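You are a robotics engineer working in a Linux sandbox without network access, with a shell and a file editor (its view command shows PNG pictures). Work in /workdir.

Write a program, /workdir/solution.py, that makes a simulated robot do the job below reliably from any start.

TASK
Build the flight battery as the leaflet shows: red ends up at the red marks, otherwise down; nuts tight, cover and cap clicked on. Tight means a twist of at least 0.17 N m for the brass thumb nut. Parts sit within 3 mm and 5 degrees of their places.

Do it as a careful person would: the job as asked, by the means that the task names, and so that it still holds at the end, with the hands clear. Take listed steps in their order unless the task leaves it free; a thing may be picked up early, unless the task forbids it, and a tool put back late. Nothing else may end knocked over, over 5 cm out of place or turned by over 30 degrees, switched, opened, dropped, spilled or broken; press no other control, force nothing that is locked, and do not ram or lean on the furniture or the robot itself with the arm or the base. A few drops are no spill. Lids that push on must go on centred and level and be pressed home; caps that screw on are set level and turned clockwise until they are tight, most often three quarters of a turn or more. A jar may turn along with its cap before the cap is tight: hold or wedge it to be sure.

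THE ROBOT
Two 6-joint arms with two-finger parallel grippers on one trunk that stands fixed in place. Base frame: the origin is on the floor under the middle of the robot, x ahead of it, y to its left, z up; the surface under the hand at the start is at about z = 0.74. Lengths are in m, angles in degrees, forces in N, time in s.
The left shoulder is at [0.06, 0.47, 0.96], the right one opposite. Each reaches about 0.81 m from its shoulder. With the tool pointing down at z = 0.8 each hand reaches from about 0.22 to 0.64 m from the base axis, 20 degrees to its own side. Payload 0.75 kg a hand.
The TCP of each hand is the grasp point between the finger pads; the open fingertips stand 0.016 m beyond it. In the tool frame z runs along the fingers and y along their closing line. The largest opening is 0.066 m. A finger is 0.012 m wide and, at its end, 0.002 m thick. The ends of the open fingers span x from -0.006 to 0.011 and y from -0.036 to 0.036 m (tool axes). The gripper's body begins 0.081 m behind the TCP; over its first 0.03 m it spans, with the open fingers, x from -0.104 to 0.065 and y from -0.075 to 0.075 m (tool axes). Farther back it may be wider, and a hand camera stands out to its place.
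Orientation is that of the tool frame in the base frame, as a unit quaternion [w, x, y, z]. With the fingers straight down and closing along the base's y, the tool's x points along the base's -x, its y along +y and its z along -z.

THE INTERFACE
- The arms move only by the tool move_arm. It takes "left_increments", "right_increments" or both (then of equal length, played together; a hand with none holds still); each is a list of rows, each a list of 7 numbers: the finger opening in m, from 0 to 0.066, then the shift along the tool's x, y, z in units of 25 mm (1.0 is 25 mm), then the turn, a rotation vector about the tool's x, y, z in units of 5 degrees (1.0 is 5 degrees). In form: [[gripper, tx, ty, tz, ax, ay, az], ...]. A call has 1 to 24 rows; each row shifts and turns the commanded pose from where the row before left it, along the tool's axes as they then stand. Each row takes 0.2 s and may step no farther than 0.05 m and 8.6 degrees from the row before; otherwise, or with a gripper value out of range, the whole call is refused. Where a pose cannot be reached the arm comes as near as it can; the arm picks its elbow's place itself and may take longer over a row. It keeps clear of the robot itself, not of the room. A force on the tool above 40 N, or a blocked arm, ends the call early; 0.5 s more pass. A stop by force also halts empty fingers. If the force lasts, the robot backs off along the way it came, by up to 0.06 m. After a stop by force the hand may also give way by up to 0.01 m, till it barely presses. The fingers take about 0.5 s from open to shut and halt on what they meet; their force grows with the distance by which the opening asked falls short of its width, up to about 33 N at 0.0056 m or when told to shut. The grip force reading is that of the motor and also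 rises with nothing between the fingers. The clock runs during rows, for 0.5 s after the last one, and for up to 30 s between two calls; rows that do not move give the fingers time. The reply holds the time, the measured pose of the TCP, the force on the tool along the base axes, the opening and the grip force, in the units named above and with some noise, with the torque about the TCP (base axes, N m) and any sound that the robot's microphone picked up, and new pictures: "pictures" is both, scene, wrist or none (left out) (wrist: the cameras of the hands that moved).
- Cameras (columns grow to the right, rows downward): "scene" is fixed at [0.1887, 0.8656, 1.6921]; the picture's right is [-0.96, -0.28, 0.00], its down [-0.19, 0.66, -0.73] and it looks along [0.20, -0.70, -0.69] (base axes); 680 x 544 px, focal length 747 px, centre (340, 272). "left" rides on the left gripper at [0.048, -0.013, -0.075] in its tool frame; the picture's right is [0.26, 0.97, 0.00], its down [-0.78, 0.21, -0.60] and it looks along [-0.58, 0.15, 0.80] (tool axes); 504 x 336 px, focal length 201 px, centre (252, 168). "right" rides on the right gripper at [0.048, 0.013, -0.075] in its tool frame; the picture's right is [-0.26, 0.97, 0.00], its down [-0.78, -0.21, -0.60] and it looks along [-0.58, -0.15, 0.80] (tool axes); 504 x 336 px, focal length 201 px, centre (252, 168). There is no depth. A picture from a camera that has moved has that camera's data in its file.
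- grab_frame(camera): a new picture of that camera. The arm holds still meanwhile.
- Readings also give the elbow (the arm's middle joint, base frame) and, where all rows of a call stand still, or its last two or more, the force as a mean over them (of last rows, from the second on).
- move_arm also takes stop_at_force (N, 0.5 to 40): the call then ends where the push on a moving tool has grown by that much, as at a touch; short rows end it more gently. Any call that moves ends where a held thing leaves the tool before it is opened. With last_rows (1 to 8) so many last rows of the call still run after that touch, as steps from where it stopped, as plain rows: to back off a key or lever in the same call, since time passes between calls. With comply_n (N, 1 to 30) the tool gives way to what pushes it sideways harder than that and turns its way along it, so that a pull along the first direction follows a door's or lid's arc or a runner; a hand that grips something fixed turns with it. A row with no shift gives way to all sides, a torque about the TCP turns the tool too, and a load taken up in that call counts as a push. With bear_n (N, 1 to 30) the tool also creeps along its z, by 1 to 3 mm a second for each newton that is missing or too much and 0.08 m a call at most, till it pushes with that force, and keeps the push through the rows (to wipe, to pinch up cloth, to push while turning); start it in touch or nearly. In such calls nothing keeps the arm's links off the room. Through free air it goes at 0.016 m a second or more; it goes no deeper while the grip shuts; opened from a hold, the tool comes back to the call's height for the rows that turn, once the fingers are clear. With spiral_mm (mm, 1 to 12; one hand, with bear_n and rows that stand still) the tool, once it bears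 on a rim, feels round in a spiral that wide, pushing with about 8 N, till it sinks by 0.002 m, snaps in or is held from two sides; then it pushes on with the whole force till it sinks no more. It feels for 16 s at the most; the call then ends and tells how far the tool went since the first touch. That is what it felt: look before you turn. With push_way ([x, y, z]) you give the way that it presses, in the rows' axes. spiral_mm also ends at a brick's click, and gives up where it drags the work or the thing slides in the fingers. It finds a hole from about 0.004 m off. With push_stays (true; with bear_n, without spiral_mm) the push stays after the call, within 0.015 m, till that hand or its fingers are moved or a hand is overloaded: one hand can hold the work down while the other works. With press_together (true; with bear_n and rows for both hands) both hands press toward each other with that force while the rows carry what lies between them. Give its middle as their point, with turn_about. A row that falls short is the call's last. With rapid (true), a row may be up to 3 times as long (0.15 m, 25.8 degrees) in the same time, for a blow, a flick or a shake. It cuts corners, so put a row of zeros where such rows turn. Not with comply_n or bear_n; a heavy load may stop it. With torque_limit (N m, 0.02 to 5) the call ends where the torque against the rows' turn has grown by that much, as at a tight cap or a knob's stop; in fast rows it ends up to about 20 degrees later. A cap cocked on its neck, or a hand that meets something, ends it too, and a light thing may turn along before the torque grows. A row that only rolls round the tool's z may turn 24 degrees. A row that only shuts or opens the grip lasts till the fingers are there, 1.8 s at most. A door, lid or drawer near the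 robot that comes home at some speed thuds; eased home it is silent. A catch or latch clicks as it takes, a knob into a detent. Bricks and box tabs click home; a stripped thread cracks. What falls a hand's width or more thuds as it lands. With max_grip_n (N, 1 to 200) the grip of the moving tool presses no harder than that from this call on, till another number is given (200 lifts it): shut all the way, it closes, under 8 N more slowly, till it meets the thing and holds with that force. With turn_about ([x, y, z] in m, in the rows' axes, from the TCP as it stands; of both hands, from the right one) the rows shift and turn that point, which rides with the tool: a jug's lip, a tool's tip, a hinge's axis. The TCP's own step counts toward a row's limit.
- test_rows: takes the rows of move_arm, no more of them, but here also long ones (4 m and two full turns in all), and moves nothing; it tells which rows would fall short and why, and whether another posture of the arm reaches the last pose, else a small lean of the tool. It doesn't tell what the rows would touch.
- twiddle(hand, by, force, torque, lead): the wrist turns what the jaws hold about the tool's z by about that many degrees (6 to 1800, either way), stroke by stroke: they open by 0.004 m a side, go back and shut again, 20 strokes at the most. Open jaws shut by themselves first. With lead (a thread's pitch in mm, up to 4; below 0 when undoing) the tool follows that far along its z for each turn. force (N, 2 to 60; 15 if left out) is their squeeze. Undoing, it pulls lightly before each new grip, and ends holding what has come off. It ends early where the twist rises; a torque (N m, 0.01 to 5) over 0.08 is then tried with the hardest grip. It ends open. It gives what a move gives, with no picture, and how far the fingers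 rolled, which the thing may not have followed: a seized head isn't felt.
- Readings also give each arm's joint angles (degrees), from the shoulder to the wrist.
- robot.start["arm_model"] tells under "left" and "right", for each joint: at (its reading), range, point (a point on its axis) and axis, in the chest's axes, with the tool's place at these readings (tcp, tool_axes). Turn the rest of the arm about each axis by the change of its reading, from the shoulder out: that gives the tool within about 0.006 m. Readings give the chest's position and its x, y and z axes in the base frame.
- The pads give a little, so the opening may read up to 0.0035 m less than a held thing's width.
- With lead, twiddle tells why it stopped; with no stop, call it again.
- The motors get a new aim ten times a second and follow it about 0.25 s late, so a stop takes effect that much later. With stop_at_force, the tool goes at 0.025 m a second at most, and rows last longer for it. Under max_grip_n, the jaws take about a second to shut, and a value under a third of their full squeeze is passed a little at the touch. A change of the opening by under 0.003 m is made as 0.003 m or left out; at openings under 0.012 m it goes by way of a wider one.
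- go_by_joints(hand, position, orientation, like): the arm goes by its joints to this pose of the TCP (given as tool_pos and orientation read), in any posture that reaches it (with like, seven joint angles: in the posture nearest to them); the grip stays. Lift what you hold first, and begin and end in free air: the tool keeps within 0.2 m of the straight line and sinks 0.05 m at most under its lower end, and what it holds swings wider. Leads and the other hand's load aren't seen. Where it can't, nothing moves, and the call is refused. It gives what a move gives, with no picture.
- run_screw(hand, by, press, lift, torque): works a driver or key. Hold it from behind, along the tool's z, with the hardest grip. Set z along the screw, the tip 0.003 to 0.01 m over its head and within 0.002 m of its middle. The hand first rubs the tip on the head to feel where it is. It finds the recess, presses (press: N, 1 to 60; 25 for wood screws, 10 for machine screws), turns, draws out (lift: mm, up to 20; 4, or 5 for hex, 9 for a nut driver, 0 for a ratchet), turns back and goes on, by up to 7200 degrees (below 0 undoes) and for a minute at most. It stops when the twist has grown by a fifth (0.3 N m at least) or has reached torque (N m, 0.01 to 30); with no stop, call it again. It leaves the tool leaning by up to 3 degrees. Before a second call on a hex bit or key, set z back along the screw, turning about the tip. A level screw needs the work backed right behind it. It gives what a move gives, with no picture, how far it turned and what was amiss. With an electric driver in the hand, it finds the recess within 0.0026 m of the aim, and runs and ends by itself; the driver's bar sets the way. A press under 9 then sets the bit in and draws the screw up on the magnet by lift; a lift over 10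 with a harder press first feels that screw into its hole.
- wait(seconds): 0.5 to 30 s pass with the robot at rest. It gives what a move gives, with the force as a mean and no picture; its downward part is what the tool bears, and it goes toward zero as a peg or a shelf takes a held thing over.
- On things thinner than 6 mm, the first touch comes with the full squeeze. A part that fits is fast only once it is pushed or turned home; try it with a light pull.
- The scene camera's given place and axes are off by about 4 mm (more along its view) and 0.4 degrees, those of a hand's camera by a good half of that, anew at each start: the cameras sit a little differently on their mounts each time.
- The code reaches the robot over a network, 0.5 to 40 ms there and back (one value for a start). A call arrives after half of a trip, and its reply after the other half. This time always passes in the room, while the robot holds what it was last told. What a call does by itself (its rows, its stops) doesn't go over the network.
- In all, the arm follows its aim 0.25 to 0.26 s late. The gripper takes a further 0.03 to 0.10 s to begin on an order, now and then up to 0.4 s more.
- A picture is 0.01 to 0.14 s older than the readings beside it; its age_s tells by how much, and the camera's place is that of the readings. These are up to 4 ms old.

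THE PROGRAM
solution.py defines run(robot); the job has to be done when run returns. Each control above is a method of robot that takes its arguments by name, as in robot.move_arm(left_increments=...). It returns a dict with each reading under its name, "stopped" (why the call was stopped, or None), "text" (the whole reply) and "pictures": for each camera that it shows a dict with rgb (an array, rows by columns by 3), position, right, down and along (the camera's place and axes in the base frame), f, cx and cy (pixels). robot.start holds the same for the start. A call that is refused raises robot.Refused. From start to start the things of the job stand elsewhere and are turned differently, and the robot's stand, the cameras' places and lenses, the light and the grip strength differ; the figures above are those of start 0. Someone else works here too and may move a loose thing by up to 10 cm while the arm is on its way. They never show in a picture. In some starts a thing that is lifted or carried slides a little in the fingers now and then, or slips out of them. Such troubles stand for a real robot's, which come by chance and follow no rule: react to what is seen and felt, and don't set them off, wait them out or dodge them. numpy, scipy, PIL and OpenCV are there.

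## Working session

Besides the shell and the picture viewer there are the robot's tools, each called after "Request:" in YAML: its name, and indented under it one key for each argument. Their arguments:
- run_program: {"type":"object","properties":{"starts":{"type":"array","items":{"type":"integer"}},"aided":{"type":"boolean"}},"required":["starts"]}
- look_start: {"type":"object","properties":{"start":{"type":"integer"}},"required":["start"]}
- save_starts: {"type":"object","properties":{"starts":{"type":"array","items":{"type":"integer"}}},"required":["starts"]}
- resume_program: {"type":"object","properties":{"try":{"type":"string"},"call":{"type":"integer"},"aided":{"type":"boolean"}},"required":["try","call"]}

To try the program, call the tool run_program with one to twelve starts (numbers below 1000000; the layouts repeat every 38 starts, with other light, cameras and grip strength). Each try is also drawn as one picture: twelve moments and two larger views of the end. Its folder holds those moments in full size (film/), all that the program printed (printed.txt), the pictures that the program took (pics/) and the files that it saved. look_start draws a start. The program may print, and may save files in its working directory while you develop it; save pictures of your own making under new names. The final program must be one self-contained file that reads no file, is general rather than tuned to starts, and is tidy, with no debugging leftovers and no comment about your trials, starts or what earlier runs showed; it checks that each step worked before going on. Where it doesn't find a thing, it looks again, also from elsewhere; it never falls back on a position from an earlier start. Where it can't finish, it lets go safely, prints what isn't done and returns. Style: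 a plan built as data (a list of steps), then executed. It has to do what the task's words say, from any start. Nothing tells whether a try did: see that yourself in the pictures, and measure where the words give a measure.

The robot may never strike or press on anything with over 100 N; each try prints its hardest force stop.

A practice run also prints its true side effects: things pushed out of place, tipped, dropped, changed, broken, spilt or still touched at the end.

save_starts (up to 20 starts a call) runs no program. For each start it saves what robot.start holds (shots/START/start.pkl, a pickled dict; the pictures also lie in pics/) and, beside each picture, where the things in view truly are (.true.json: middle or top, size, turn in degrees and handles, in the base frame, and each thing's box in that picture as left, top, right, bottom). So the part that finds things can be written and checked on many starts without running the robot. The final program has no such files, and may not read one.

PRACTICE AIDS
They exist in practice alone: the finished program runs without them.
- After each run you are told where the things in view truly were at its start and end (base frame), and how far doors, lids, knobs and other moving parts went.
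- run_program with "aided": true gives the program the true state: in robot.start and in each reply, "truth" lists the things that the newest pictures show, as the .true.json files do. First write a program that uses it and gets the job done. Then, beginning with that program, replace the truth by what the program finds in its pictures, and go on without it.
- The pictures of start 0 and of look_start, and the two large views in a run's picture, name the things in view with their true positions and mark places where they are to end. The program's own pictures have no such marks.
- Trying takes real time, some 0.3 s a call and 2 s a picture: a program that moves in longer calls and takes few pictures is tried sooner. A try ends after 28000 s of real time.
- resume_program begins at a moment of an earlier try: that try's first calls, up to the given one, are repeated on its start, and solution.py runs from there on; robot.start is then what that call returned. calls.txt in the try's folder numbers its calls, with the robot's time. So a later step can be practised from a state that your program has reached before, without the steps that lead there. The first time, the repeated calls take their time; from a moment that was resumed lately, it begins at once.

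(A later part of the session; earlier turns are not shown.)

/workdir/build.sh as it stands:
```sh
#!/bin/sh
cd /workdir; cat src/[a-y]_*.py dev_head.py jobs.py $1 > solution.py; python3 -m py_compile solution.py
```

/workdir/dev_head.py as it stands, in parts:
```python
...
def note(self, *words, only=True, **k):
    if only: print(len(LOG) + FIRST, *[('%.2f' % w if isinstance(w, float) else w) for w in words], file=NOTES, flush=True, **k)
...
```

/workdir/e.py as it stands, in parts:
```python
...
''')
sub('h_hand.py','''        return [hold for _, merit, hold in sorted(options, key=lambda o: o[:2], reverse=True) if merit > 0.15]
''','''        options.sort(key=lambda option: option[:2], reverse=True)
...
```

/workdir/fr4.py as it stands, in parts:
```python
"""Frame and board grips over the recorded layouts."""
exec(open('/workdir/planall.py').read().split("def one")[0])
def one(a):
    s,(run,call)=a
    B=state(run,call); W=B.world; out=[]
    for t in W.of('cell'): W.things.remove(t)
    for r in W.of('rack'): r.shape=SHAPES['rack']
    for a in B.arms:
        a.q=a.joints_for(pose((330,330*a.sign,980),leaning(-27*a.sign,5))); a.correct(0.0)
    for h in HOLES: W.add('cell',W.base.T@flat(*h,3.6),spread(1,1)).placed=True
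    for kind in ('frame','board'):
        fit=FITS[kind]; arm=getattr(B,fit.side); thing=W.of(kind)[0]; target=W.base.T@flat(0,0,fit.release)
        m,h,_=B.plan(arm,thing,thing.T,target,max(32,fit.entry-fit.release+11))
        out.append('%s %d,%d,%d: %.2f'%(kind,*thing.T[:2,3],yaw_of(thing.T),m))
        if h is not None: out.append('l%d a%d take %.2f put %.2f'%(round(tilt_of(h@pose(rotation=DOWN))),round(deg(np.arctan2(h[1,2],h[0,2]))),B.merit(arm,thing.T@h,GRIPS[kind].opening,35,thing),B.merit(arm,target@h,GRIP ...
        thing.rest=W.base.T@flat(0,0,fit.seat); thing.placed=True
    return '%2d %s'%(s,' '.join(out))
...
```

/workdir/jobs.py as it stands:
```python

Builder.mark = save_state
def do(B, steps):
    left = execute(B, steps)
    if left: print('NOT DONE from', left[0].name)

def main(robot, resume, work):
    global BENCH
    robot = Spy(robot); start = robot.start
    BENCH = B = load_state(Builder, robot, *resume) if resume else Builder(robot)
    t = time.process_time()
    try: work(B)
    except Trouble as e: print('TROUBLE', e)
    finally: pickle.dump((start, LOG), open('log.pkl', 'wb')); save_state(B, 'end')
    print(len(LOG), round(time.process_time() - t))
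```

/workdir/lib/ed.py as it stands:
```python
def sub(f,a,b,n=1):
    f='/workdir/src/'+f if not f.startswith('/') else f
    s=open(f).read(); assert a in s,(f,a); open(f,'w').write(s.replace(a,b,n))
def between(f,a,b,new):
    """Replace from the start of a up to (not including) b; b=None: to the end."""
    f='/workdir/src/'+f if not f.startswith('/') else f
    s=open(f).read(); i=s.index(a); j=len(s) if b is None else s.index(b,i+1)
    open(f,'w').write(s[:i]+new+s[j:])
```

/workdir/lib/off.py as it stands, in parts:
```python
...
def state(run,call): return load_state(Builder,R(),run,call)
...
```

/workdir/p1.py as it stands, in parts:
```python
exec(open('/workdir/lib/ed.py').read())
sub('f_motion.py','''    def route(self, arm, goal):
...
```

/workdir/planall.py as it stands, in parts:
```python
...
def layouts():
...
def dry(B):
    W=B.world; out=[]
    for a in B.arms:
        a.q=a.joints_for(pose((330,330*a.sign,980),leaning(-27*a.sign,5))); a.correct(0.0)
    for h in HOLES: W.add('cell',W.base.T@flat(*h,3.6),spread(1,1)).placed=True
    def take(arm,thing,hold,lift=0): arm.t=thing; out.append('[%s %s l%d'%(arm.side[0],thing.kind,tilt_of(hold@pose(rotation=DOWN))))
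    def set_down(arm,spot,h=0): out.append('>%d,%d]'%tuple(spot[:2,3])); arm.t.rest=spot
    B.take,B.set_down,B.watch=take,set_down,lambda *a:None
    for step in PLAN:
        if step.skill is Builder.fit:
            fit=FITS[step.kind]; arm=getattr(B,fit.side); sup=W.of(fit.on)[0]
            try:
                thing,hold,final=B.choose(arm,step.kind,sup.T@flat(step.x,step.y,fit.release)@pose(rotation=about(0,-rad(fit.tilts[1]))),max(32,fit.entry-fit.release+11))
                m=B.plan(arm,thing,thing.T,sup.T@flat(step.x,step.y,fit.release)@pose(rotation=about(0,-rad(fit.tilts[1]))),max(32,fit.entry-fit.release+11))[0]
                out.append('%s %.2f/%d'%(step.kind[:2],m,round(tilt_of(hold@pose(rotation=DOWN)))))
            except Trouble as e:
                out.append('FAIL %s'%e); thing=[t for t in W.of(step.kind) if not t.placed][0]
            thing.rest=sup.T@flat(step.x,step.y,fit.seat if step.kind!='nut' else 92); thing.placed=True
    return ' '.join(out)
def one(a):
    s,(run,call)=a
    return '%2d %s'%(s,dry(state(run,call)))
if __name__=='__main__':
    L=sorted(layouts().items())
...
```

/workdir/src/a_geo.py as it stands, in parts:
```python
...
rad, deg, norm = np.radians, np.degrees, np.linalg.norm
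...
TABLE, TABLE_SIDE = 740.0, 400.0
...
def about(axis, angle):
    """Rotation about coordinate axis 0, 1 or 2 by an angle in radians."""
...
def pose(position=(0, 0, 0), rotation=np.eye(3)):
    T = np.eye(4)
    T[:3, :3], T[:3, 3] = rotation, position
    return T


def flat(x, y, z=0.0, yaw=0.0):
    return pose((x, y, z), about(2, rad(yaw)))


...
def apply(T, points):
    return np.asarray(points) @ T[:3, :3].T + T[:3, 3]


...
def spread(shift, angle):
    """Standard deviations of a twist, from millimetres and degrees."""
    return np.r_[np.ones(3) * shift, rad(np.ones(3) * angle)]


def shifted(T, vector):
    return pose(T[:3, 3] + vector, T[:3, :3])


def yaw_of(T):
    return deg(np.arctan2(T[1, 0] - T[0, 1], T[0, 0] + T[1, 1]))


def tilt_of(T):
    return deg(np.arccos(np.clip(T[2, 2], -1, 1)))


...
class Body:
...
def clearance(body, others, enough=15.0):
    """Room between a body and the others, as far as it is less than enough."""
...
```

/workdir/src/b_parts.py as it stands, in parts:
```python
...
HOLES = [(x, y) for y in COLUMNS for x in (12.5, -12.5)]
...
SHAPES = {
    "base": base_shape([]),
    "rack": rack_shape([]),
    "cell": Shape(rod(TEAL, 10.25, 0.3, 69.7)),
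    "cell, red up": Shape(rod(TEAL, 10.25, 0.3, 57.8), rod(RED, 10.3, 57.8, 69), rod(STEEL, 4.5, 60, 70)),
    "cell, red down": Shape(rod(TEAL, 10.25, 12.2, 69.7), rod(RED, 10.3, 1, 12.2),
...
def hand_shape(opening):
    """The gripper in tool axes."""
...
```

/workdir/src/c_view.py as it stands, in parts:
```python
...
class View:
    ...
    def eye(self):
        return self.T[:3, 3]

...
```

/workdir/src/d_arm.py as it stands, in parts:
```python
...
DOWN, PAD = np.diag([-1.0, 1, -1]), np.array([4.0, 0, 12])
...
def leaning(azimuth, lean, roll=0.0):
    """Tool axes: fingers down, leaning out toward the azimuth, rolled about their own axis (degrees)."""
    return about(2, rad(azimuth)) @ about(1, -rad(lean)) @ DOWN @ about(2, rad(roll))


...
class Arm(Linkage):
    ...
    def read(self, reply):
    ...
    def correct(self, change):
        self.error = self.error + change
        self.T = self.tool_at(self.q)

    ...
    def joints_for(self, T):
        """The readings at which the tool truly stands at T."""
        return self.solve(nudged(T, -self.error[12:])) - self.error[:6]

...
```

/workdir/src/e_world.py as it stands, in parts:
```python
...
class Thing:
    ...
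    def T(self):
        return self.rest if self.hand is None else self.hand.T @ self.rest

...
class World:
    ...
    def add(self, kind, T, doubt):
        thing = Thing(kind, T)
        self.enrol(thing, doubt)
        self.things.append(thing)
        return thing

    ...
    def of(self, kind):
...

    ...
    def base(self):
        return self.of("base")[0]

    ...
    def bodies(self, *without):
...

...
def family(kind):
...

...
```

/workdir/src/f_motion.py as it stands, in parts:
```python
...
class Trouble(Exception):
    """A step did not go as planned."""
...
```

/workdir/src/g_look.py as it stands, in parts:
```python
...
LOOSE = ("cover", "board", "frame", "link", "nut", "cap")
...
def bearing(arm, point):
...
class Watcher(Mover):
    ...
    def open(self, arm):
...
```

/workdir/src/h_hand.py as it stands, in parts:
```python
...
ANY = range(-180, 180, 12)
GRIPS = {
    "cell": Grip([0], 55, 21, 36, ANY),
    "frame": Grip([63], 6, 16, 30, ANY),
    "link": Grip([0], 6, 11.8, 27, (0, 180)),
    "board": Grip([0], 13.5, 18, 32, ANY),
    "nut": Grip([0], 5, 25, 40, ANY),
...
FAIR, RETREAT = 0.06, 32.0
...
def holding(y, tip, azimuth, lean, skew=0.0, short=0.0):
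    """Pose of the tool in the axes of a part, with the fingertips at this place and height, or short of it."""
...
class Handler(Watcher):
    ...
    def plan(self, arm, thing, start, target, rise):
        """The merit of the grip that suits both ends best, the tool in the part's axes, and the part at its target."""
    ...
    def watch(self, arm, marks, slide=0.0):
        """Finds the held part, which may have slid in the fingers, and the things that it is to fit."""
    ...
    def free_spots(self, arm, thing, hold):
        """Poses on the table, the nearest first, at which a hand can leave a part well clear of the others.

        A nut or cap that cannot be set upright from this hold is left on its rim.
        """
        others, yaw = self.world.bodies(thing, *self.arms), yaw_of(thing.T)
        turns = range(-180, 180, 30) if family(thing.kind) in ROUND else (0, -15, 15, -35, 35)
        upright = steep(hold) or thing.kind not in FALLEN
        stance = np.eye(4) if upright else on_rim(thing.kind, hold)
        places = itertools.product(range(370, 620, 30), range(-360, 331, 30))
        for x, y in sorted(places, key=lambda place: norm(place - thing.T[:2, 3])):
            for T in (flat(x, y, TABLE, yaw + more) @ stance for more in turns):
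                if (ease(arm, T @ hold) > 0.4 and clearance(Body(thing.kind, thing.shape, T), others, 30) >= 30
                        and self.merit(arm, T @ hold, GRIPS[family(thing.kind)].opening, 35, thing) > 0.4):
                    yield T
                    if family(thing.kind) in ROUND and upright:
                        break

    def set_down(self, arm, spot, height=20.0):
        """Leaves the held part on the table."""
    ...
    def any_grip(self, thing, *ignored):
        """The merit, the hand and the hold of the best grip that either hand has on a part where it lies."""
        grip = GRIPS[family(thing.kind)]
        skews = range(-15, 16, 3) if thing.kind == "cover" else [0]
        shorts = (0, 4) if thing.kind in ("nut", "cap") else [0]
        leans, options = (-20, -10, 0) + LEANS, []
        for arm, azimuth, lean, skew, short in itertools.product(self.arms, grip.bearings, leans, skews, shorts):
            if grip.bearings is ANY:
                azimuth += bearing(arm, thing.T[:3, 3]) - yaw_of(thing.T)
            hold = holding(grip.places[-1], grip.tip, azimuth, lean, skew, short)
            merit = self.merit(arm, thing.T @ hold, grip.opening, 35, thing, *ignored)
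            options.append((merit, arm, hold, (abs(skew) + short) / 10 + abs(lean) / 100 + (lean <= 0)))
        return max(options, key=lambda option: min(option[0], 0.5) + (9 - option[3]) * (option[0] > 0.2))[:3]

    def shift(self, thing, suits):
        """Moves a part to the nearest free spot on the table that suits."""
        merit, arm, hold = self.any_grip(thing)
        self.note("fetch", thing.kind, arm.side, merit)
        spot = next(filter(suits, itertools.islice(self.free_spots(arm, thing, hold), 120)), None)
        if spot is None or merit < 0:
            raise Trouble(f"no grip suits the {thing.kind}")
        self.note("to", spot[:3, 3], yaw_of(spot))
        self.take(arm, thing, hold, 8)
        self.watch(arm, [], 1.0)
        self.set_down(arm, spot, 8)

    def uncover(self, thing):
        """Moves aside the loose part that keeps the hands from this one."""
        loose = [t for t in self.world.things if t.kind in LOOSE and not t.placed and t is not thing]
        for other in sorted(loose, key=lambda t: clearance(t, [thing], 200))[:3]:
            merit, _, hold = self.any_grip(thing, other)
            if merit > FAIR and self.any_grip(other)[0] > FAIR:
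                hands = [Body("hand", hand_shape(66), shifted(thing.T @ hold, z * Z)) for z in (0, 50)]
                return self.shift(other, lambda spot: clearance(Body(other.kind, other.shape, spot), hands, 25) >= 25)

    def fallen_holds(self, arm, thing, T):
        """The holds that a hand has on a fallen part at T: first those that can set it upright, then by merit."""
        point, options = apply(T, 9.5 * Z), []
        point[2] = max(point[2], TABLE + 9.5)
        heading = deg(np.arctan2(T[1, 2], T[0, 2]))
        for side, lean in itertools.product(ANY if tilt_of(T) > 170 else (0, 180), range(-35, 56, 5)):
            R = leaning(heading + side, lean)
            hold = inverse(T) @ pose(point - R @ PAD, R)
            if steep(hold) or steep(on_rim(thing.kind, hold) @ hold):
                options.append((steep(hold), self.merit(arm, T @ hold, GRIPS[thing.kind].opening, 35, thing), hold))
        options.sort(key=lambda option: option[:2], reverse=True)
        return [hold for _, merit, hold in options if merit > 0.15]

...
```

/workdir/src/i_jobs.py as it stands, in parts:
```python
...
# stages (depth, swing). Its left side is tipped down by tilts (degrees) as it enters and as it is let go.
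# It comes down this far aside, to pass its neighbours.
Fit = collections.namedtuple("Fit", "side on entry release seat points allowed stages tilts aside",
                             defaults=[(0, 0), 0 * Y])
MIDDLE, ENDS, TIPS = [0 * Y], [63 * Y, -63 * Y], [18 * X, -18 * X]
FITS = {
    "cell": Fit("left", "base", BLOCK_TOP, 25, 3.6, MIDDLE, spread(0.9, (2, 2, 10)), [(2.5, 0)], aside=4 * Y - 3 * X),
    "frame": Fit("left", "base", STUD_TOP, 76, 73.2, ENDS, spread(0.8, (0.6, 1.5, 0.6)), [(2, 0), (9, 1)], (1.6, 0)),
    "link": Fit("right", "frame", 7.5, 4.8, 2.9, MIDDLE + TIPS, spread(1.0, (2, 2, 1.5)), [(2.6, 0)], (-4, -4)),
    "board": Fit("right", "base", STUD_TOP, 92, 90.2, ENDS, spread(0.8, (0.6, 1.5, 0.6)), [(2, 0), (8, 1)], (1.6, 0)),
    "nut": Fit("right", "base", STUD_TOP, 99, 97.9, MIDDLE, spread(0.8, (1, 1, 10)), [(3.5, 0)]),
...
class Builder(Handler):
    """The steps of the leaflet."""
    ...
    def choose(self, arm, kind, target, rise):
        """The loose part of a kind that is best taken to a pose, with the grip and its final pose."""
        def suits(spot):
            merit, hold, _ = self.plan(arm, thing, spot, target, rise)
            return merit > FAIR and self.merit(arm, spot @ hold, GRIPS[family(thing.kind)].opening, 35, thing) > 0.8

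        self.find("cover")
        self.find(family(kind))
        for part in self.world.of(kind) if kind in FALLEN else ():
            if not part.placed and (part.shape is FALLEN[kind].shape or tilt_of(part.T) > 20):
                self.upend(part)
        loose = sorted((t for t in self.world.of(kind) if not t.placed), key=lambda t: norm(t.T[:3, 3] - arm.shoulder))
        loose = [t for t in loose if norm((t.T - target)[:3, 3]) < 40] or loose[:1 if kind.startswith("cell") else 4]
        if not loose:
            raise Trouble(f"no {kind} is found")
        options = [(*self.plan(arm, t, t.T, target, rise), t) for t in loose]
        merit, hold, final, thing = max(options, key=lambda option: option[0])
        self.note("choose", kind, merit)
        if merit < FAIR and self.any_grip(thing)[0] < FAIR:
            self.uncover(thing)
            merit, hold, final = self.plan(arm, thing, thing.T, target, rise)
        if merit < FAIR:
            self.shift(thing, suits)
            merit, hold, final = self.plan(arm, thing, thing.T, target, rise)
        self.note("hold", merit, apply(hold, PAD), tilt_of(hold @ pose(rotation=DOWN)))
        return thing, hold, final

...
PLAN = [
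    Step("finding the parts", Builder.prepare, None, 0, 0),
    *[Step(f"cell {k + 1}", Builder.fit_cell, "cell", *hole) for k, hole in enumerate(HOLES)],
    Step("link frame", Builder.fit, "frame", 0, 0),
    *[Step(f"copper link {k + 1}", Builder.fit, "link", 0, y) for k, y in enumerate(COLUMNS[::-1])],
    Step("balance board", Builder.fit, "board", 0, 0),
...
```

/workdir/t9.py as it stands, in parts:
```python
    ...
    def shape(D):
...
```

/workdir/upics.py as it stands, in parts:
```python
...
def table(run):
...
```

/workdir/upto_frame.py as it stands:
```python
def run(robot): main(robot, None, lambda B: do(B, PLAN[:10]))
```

```bash
cd /workdir && python3 - <<'EOF'
exec(open('/workdir/lib/ed.py').read())
between('h_hand.py','''        for arm, azimuth, lean, skew, short in itertools.product(self.arms''','''    def fallen_holds''','''        for arm, azimuth, lean, skew, short in itertools.product(self.arms, grip.bearings, leans, skews, shorts):
            cost = (abs(skew) + short) / 10 + abs(lean) / 100 + (lean <= 0)
            if grip.bearings is ANY:
                cost += abs(azimuth) / 300
                azimuth += bearing(arm, thing.T[:3, 3]) - yaw_of(thing.T)
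            hold = holding(grip.places[-1], grip.tip, azimuth, lean, skew, short)
            merit = self.merit(arm, thing.T @ hold, grip.opening, 35, thing, *ignored)
            options.append((merit, arm, hold, cost + 2 * (not skew and not straddles(thing, hold))))
        return max(options, key=lambda option: min(option[0], 0.5) + (9 - option[3]) * (option[0] > 0.2))[:3]

    def shift(self, thing, suits):
        """Moves a part to the nearest free spot on the table that suits. Tells whether there is one."""
        merit, arm, hold = self.any_grip(thing)
        self.note("fetch", thing.kind, arm.side, merit, (thing.T @ hold)[:3, 2], hold[:3, 2])
        spot = next(filter(suits, itertools.islice(self.free_spots(arm, thing, hold), 170 * int(merit >= 0))), None)
        if spot is not None:
            self.note("to", spot[:3, 3], yaw_of(spot))
            self.take(arm, thing, hold, 8)
            self.watch(arm, [], 1.0)
            self.set_down(arm, spot, 8)
        return spot is not None

    def uncover(self, thing):
        """Moves aside the loose part that keeps the hands from this one."""
        loose = [t for t in self.world.things if t.kind in LOOSE and not t.placed and t is not thing]
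        for other in sorted(loose, key=lambda t: clearance(t, [thing], 200))[:3]:
            merit, _, hold = self.any_grip(thing, other)
            if merit > FAIR and self.any_grip(other)[0] > FAIR:
                hands = [Body("hand", hand_shape(66), shifted(thing.T @ hold, z * Z)) for z in (0, 50)]
                if self.shift(other, lambda spot: clearance(Body(other.kind, other.shape, spot), hands, 25) >= 25):
                    return

''')
sub('h_hand.py','else (0, -15, 15, -35, 35)','else (0, -15, 15, -35, 35, -60, 60)')
sub('i_jobs.py','''# It comes down this far aside, to pass its neighbours.
Fit = collections.namedtuple("Fit", "side on entry release seat points allowed stages tilts aside",
                             defaults=[(0, 0), 0 * Y])''','''# It comes down this far aside, to pass its neighbours. If its grip has less than the least merit, it is first
# moved to a better spot on the table.
Fit = collections.namedtuple("Fit", "side on entry release seat points allowed stages tilts aside least",
                             defaults=[(0, 0), 0 * Y, FAIR])''')
sub('i_jobs.py','''[(2, 0), (9, 1)], (1.6, 0)),''','''[(2, 0), (9, 1)], (1.6, 0),
                 least=0.6),''')
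sub('i_jobs.py','''        def suits(spot):
            merit, hold, _ = self.plan(arm, thing, spot, target, rise)
            return merit > FAIR and self.merit(arm, spot @ hold, GRIPS[family(thing.kind)].opening, 35, thing) > 0.8
''','''        least, opening = FITS[family(kind)].least, GRIPS[family(kind)].opening

        def suits(spot):
            merit, hold, _ = self.plan(arm, thing, spot, target, rise)
            return merit > least and self.merit(arm, spot @ hold, opening, 35, thing) > 0.8
''')
sub('i_jobs.py','''        if merit < FAIR:
            self.shift(thing, suits)
            merit, hold, final = self.plan(arm, thing, thing.T, target, rise)
''','''        if merit < least and self.shift(thing, suits):
            merit, hold, final = self.plan(arm, thing, thing.T, target, rise)
        if merit < 0:
            raise Trouble(f"no grip suits the {kind}")
''')
s=open('/workdir/planall.py').read()
s=s.replace("""    for h in HOLES: W.add('cell',W.base.T@flat(*h,3.6),spread(1,1)).placed=True
    def take""","""    for t in W.of('cell'): W.things.remove(t)
    for r in W.of('rack'): r.shape=SHAPES['rack']
    for h in HOLES: W.add('cell',W.base.T@flat(*h,3.6),spread(1,1)).placed=True
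    def take""").replace("out.append('[%s %s l%d'%(arm.side[0],thing.kind,tilt_of(hold@pose(rotation=DOWN))))","out.append('[%s %s l%d a%d%s'%(arm.side[0],thing.kind,round(tilt_of(hold@pose(rotation=DOWN))),round(deg(np.arctan2(hold[1,2],hold[0,2]))),'!'*(clearance(Body('hand',hand_shape(GRIPS[thing.kind].opening),hold),[Body(thing.kind,thing.shape,np.eye(4))])<=1)))").replace("out.append('>%d,%d]'%tuple(spot[:2,3]))","out.append('>%d,%d,%d]'%(*spot[:2,3],yaw_of(spot)))")
open('/workdir/planall.py','w').write(s)
EOF
export OMP_NUM_THREADS=1; nproc; time python3 planall.py > v/all_after.txt 2>&1; mv src src_new; cp -r src_067 src; time python3 planall.py > v/all_before.txt 2>&1; rm -r src; mv src_new src; python3 - <<'EOF'
import difflib,re
for a,b in zip(open('/workdir/v/all_before.txt'),open('/workdir/v/all_after.txt')):
    A,Bb=[re.findall(r'\[[^\]]*\]|\w\w -?[\d.]+/\d+|FAIL.*',x) for x in (a,b)]
    print(a[:2],' '.join(x for x in A if x not in Bb),'=>',' '.join(x for x in Bb if x not in A))
EOF
```

```text
1
mu  => 
""  => 
Tr  => 
    => 
    => 
    => 
    => 
    => 
    => 
    => 
    => 
    => 
    => 
    => 
    => 
    => 
    => 
Ty  => 
""  => 

  => 
Th  => 

  => 
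Tr  => 
    => 
    => 
    => 
    => 
    => 
Ty  => 
real	0m1.859s
user	0m2.989s
sys	0m0.105s

real	0m2.134s
user	0m3.642s
sys	0m0.072s
```

```bash
cd /workdir && cat v/all_after.txt | cut -c1-200; grep -n "self.note" src/i_jobs.py | head
```

```text
multiprocessing.pool.RemoteTraceback: 
"""
Traceback (most recent call last):
  File "/workdir/planall.py", line 37, in one
    return '%2d %s'%(s,dry(state(run,call)))
                       ~~~^^^^^^^^^^^^^^^^^
  File "/workdir/planall.py", line 28, in dry
    thing,hold,final=B.choose(arm,step.kind,sup.T@flat(step.x,step.y,fit.release)@pose(rotation=about(0,-rad(fit.tilts[1]))),max(32,fit.entry-fit.release+11))
                     ~~~~~~~~^^^^^^^^^^^^^^^^^^^^^^^^^^^^^^^^^^^^^^^^^^^^^^^^^^^^^^^^^^^^^^^^^^^^^^^^^^^^^^^^^^^^^^^^^^^^^^^^^^^^^^^^^^^^^^^^^^^^^^^^^^^^^^^^^
  File "<string>", line 1862, in choose
  File "<string>", line 1757, in shift
  File "/workdir/planall.py", line 21, in take
    def take(arm,thing,hold,lift=0): arm.t=thing; out.append('[%s %s l%d a%d%s'%(arm.side[0],thing.kind,round(tilt_of(hold@pose(rotation=DOWN))),round(deg(np.arctan2(hold[1,2],hold[0,2]))),'!'*(cleara
                                                                                                                                                                                             ~~~^^~~~~~~
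TypeError: can't multiply sequence by non-int of type 'numpy.bool'
"""

The above exception was the direct cause of the following exception:

Traceback (most recent call last):
  File "/workdir/planall.py", line 42, in <module>
    for r in p.imap(one,L): print(r,flush=True)
             ~~~~~~^^^^^^^
TypeError: can't multiply sequence by non-int of type 'numpy.bool'
53:        self.note("choose", kind, merit)
61:        self.note("hold", merit, apply(hold, PAD), tilt_of(hold @ pose(rotation=DOWN)))
111:                self.note("seated", thing.kind, seen, *[v.share for v in views], off.ravel(), deg(twist_between(place(), thing.T)[3:]))
166:        self.note("touch", (arm.T - T)[:3, 3])
168:        self.note("after", (arm.T - T)[:3, 3])
215:        self.note("gauge", view.share, apply(inverse(world.base.T), nut.T[:3, 3]), apply(inverse(world.base.T), world.of("board")[0].T[:3, 3]))
225:        self.note("stroke", lean, bearings[0], bearings[-1])
242:            self.note("turned", azimuth, arm.opening, reply["stopped"], reply[arm.side + "_wrist_torque"], deg(arm.q - arm.aim), [x for x in reply['text'].split('\n') if not x.startswith(('left', 'right', 'chest', 'time', 'stopped'))])
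```

```bash
cd /workdir && sed -i "s/'!'\*(clearance/'!'*int(clearance/" planall.py; cat > cmpall.py <<'EOF'
import re
for a,b in zip(open('/workdir/v/all_before.txt'),open('/workdir/v/all_after.txt')):
    A,Bb=[re.findall(r'\[[^\]]*\]|\w\w -?[\d.]+/\d+|FAIL.*',x) for x in (a,b)]
    print(a[:2],' '.join(x for x in A if x not in Bb),'=>',' '.join(x for x in Bb if x not in A))
EOF
export OMP_NUM_THREADS=1; time python3 planall.py > v/all_after.txt 2>&1; mv src src_new; cp -r src_067 src; time python3 planall.py > v/all_before.txt 2>&1; rm -r src; mv src_new src; python3 cmpall.py; tail -3 v/all_after.txt | cut -c1-250
```

```text
 0 [l frame l10 a-12! >400,210,8] fr 1.02/40 => [l frame l35 a-60 >370,270,-6] fr 0.91/35
 1 fr 1.10/40 => fr 1.07/35
 2 fr 0.79/35 => fr 1.03/45
 3 [l frame l10 a-102! >610,270,0] fr 0.94/35 => fr 0.93/35
 4 [l frame l10 a-67! >610,210,-1] fr 1.11/40 => fr 0.71/35
 5 [l frame l20 a-47! >400,210,-15] => [l frame l35 a-71 >400,210,-15]
 6  => 
 7 [l frame l20 a-40! >610,210,4] fr 1.11/40 => [l frame l35 a-64 >610,210,-10] fr 0.95/40
 8  => 
 9  => 
10  => 
11 [l frame l10 a-75! >580,270,-15] => [l frame l10 a81 >580,270,-15]
12  => 
13 FAIL no grip suits the frame li 0.44/50 li 0.53/45 li 0.48/30 [r link l10 a0 >400,-210,-2] li 0.51/50 bo 1.10/35 nu 1.15/45 nu 1.20/25 co 0.14/50 ca 1.16/35 => [l frame l10 a-91 >610,270,19] fr 0.94/35 li 0.44/50 li 0.53/45 li 0.48/30 [r link l10 a0 >400,-210,-2] li 0.51/50 bo 1.10/35 nu 1.15/45 nu 1.20/25 co 0.14/50 ca 1.16/35
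14  => 
15 [l frame l10 a-72! >580,270,-18] => [l frame l10 a84 >580,270,-18]
16 fr 0.76/53 => fr 0.89/40
17 [l frame l15 a-29! >610,210,6] fr 1.11/40 => [l frame l30 a-65 >610,210,-8] fr 1.06/40
18  => 
19 [l frame l10 a-35! >610,210,6] fr 1.11/40 => [l frame l35 a73 >580,210,-13] fr 1.13/40
20 [l frame l15 a-47! >430,210,1] fr 1.03/35 => fr 0.76/40
21 [l frame l15 a-38! >610,210,-7] fr 1.12/40 => [l frame l30 a-62 >610,240,-7] fr 0.63/35
22  => 
23 [l frame l15 a-23! >610,210,21] fr 1.06/50 => [l frame l15 a-11! >610,210,21] fr 1.06/45
24 [l frame l10 a166! >580,240,16] => 
25 [l frame l10 a13! >610,240,1] fr 1.12/35 => [l frame l45 a73 >580,240,-18] fr 1.13/35
26 fr 0.89/53 => fr 1.07/40
27  => 
29  => 
30 [l frame l10 a-75! >610,210,7] fr 1.08/45 => [l frame l15 a-75 >610,240,27] fr 0.95/40
35  => 
29 fr 1.12/35 li 0.44/45 li 0.49/40 li 0.52/30 [r link l10 a0 >430,-330,-17] li 0.39/40 bo 1.09/40 nu 1.11/45 nu 1.19/20 co 0.36/45 ca 1.15/35
30 [l frame l15 a-75 >610,240,27] fr 0.95/40 li 0.42/50 li 0.51/45 li 0.47/30 li 0.50/50 bo 1.13/35 nu 1.13/45 nu 1.16/25 [r cover l31 a78 >610,-270,-2] co 1.00/53 ca 1.15/35
35 fr 1.10/40 li 0.46/50 li 0.54/45 li 0.46/45 [r link l10 a0 >370,-300,-18] li 0.37/35 bo 1.08/40 nu 1.16/45 nu 0.51/30 co 0.51/45 ca 1.14/35
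real	1m35.756s
user	3m4.872s
sys	0m0.162s

real	1m19.074s
user	2m35.493s
sys	0m0.177s
```

```bash
cd /workdir && cat > rnd.py <<'EOF'
"""Dry planning with one part moved at random: rnd.py KIND COUNT SEED"""
exec(open('/workdir/planall.py').read().split("def dry")[0])
import time
L=sorted(layouts().items())
def one(a):
    kind,seed=a; rng=np.random.default_rng(seed); s,(run,call)=L[rng.integers(len(L))]
    B=state(run,call); W=B.world; out=[]
    for a in B.arms:
        a.q=a.joints_for(pose((330,330*a.sign,980),leaning(-27*a.sign,5))); a.correct(0.0)
    for t in W.of('cell'): W.things.remove(t)
    for r in W.of('rack'): r.shape=SHAPES['rack']
    for h in HOLES: W.add('cell',W.base.T@flat(*h,3.6),spread(1,1)).placed=True
    def take(arm,thing,hold,lift=0): arm.t=thing; out.append('[%s %s l%d a%d'%(arm.side[0],thing.kind,round(tilt_of(hold@pose(rotation=DOWN))),round(deg(np.arctan2(hold[1,2],hold[0,2])))))
    def set_down(arm,spot,h=0): out.append('>%d,%d,%d]'%(*spot[:2,3],yaw_of(spot))); arm.t.rest=spot
    B.take,B.set_down,B.watch=take,set_down,lambda *a:None
    steps=[st for st in PLAN if st.skill is Builder.fit]; mine=[st for st in steps if st.kind==kind]; step=mine[rng.integers(len(mine))]
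    for st in steps[:steps.index(step)]:
        fit=FITS[st.kind]; t=max((t for t in W.of(st.kind) if not t.placed),key=lambda t:t.T[0,3])
        t.rest=W.of(fit.on)[0].T@flat(st.x,st.y,fit.seat if st.kind!='nut' else 92); t.placed=True
    thing=[t for t in W.of(kind) if not t.placed][0]; T0=thing.T
    for _ in range(200):
        r,ang=rng.uniform(40,100),rng.uniform(0,2*np.pi)
        thing.rest=flat(T0[0,3]+r*np.cos(ang),T0[1,3]+r*np.sin(ang),TABLE,yaw_of(T0)+rng.uniform(-30,30))
        P=apply(thing.T,thing.shape.points)
        if clearance(thing,W.bodies(thing,*B.arms),12)>=12 and np.abs(P[:,1]-W.middle).max()<TABLE_SIDE+20 and P[:,0].min()>250: break
    for t in [t for t in W.of(kind) if not t.placed and t is not thing]: t.placed=True
    where='%2d %s %d,%d,%d'%(s,kind,*thing.T[:2,3],yaw_of(thing.T))
    fit=FITS[kind]; arm=getattr(B,fit.side); target=W.of(fit.on)[0].T@flat(step.x,step.y,fit.release)@pose(rotation=about(0,-rad(fit.tilts[1]))); rise=max(32,fit.entry-fit.release+11)
    t=time.process_time()
    for k in range(3):
        try:
            _,hold,final=B.choose(arm,kind,target,rise); out.append('%.2f'%B.plan(arm,thing,thing.T,target,rise)[0]); break
        except Trouble as e: out.append('FAIL(any %.2f)'%B.any_grip(thing)[0]); 
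        if not any('[' in o for o in out): break
    return '%s: %s (%.0fs)'%(where,' '.join(out),time.process_time()-t)
if __name__=='__main__':
    with mp.Pool(2) as p:
        for r in p.imap(one,[(k,int(sys.argv[3])+i) for k in sys.argv[1].split(',') for i in range(int(sys.argv[2]))]): print(r,flush=True)
EOF
export OMP_NUM_THREADS=1; time timeout 500 python3 rnd.py frame 50 0 > v/rnd_frame.txt 2>&1; cut -c1-120 v/rnd_frame.txt; grep -n "TABLE_SIDE" src/a_geo.py
```

```text
26 frame 635,246,16: 0.88 (0s)
14 frame 594,266,48: [l frame l10 a-93 >580,270,13] 0.87 (2s)
25 frame 614,297,-24: [l frame l10 a79 >610,270,-9] 0.96 (3s)
25 frame 579,273,-34: [l frame l10 a86 >580,270,-19] 0.96 (2s)
22 frame 582,262,21: 0.85 (0s)
20 frame 667,301,-2: [l frame l25 a-73 >430,270,-2] 0.91 (3s)
13 frame 571,220,11: 1.09 (0s)
30 frame 664,204,-36: [l frame l30 a13 >610,210,-1] 0.95 (3s)
22 frame 596,298,20: [l frame l10 a-86 >610,300,80] 0.97 (3s)
13 frame 660,301,4: [l frame l20 a-69 >610,270,4] 0.95 (3s)
24 frame 632,209,-4: 0.90 (0s)
 4 frame 585,214,-29: [l frame l10 a88 >580,210,-14] 1.12 (2s)
18 frame 647,310,-18: [l frame l30 a75 >610,270,-3] 0.95 (3s)
27 frame 657,208,17: 1.10 (0s)
 4 frame 623,197,19: 1.09 (0s)
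29 frame 608,238,3: 1.12 (0s)
16 frame 633,256,13: 0.94 (0s)
22 frame 591,191,-4: 1.12 (0s)
27 frame 598,305,-14: [l frame l10 a-87 >610,270,-14] 0.90 (3s)
18 frame 584,287,26: [l frame l10 a-93 >610,270,11] 0.94 (2s)
27 frame 663,270,12: 0.90 (0s)
 9 frame 680,183,-13: [l frame l30 a-11 >610,180,1] 1.11 (2s)
23 frame 651,255,3: 0.95 (0s)
 1 frame 691,291,-12: [l frame l25 a-3 >610,270,22] 0.92 (2s)
11 frame 523,231,-7: 1.09 (0s)
15 frame 594,298,-41: [l frame l10 a84 >580,270,-6] 0.94 (5s)
26 frame 649,246,-15: [l frame l15 a-5 >430,120,19] 0.86 (3s)
 0 frame 697,303,-17: [l frame l25 a15 >430,150,17] 0.90 (2s)
20 frame 665,173,-6: [l frame l25 a-20 >460,120,8] 1.03 (2s)
29 frame 610,185,-15: [l frame l25 a-72 >610,210,0] 1.12 (2s)
 3 frame 657,300,-9: [l frame l25 a-67 >610,270,-9] 0.95 (3s)
17 frame 597,220,-32: [l frame l15 a79 >580,210,-17] 1.07 (2s)
27 frame 561,275,0: 0.90 (0s)
27 frame 677,183,-4: [l frame l25 a-21 >610,210,-4] 1.11 (2s)
 1 frame 707,298,4: [l frame l20 a-19 >610,270,19] 0.93 (3s)
 3 frame 648,264,-17: [l frame l15 a-2 >610,270,-2] 0.95 (2s)
11 frame 640,223,-35: [l frame l20 a13 >610,210,0] 1.11 (3s)
 4 frame 713,289,10: [l frame l20 a-26 >610,270,10] 0.71 (3s)
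 7 frame 579,204,-11: 1.12 (0s)
35 frame 654,237,-3: 0.64 (0s)
17 frame 680,225,0: [l frame l40 a-69 >610,240,14] 0.83 (1s)
20 frame 651,271,6: 0.95 (0s)
 2 frame 597,179,30: 1.02 (0s)
15 frame 628,265,-13: [l frame l20 a-66 >610,270,-13] 0.93 (1s)
20 frame 666,174,-1: [l frame l45 a-72 >430,180,-1] 1.03 (2s)
29 frame 632,163,-11: [l frame l30 a-65 >610,210,-11] 0.97 (1s)
15 frame 579,303,-26: [l frame l10 a81 >580,270,-11] 0.95 (6s)
 3 frame 625,182,-11: [l frame l25 a-63 >610,180,-11] 0.86 (1s)
 4 frame 566,249,10: 0.71 (0s)
 1 frame 578,282,18: [l frame l10 a-86 >610,270,18] 0.93 (2s)
14:TABLE, TABLE_SIDE = 740.0, 400.0
real	0m46.035s
user	1m28.909s
sys	0m0.206s
```

```bash
cd /workdir && export OMP_NUM_THREADS=1; time timeout 560 python3 rnd.py link,board,nut,cover,cap 50 100 > v/rnd_rest.txt 2>&1; wc -l v/rnd_rest.txt; grep -c "\[" v/rnd_rest.txt; grep "FAIL\|Error" v/rnd_rest.txt | cut -c1-160; echo; grep "\[" v/rnd_rest.txt | grep -v "link\|cover" | cut -c1-120 | head -50
```

```text
250 v/rnd_rest.txt
32
 0 cap 785,-286,-7: FAIL(any -1.06) (3s)
 8 cap 808,-310,-1: FAIL(any -1.38) (3s)
 7 cap 793,-413,27: FAIL(any -0.04) (3s)
12 cap 795,-285,9: FAIL(any -1.23) (3s)
27 cap 811,-393,14: FAIL(any -1.19) (3s)
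12 cap 824,-300,-19: FAIL(any -1.74) (3s)
 2 cap 803,-402,21: FAIL(any -0.35) (3s)

17 cap 777,-327,22: [r cap l59 a1 >610,-330,-37] 1.13 (4s)
17 cap 786,-346,-1: [r cap l50 a11 >610,-360,-61] 1.13 (3s)
18 cap 777,-427,-24: [r cap l50 a4 >610,-360,-54] 1.13 (3s)
17 cap 799,-408,24: [r cap l50 a-20 >610,-360,-35] 1.13 (3s)
real	1m39.263s
user	3m13.559s
sys	0m0.841s
```

```bash
cd /workdir && ./build.sh upto_frame.py
```

```text
(no output)
```

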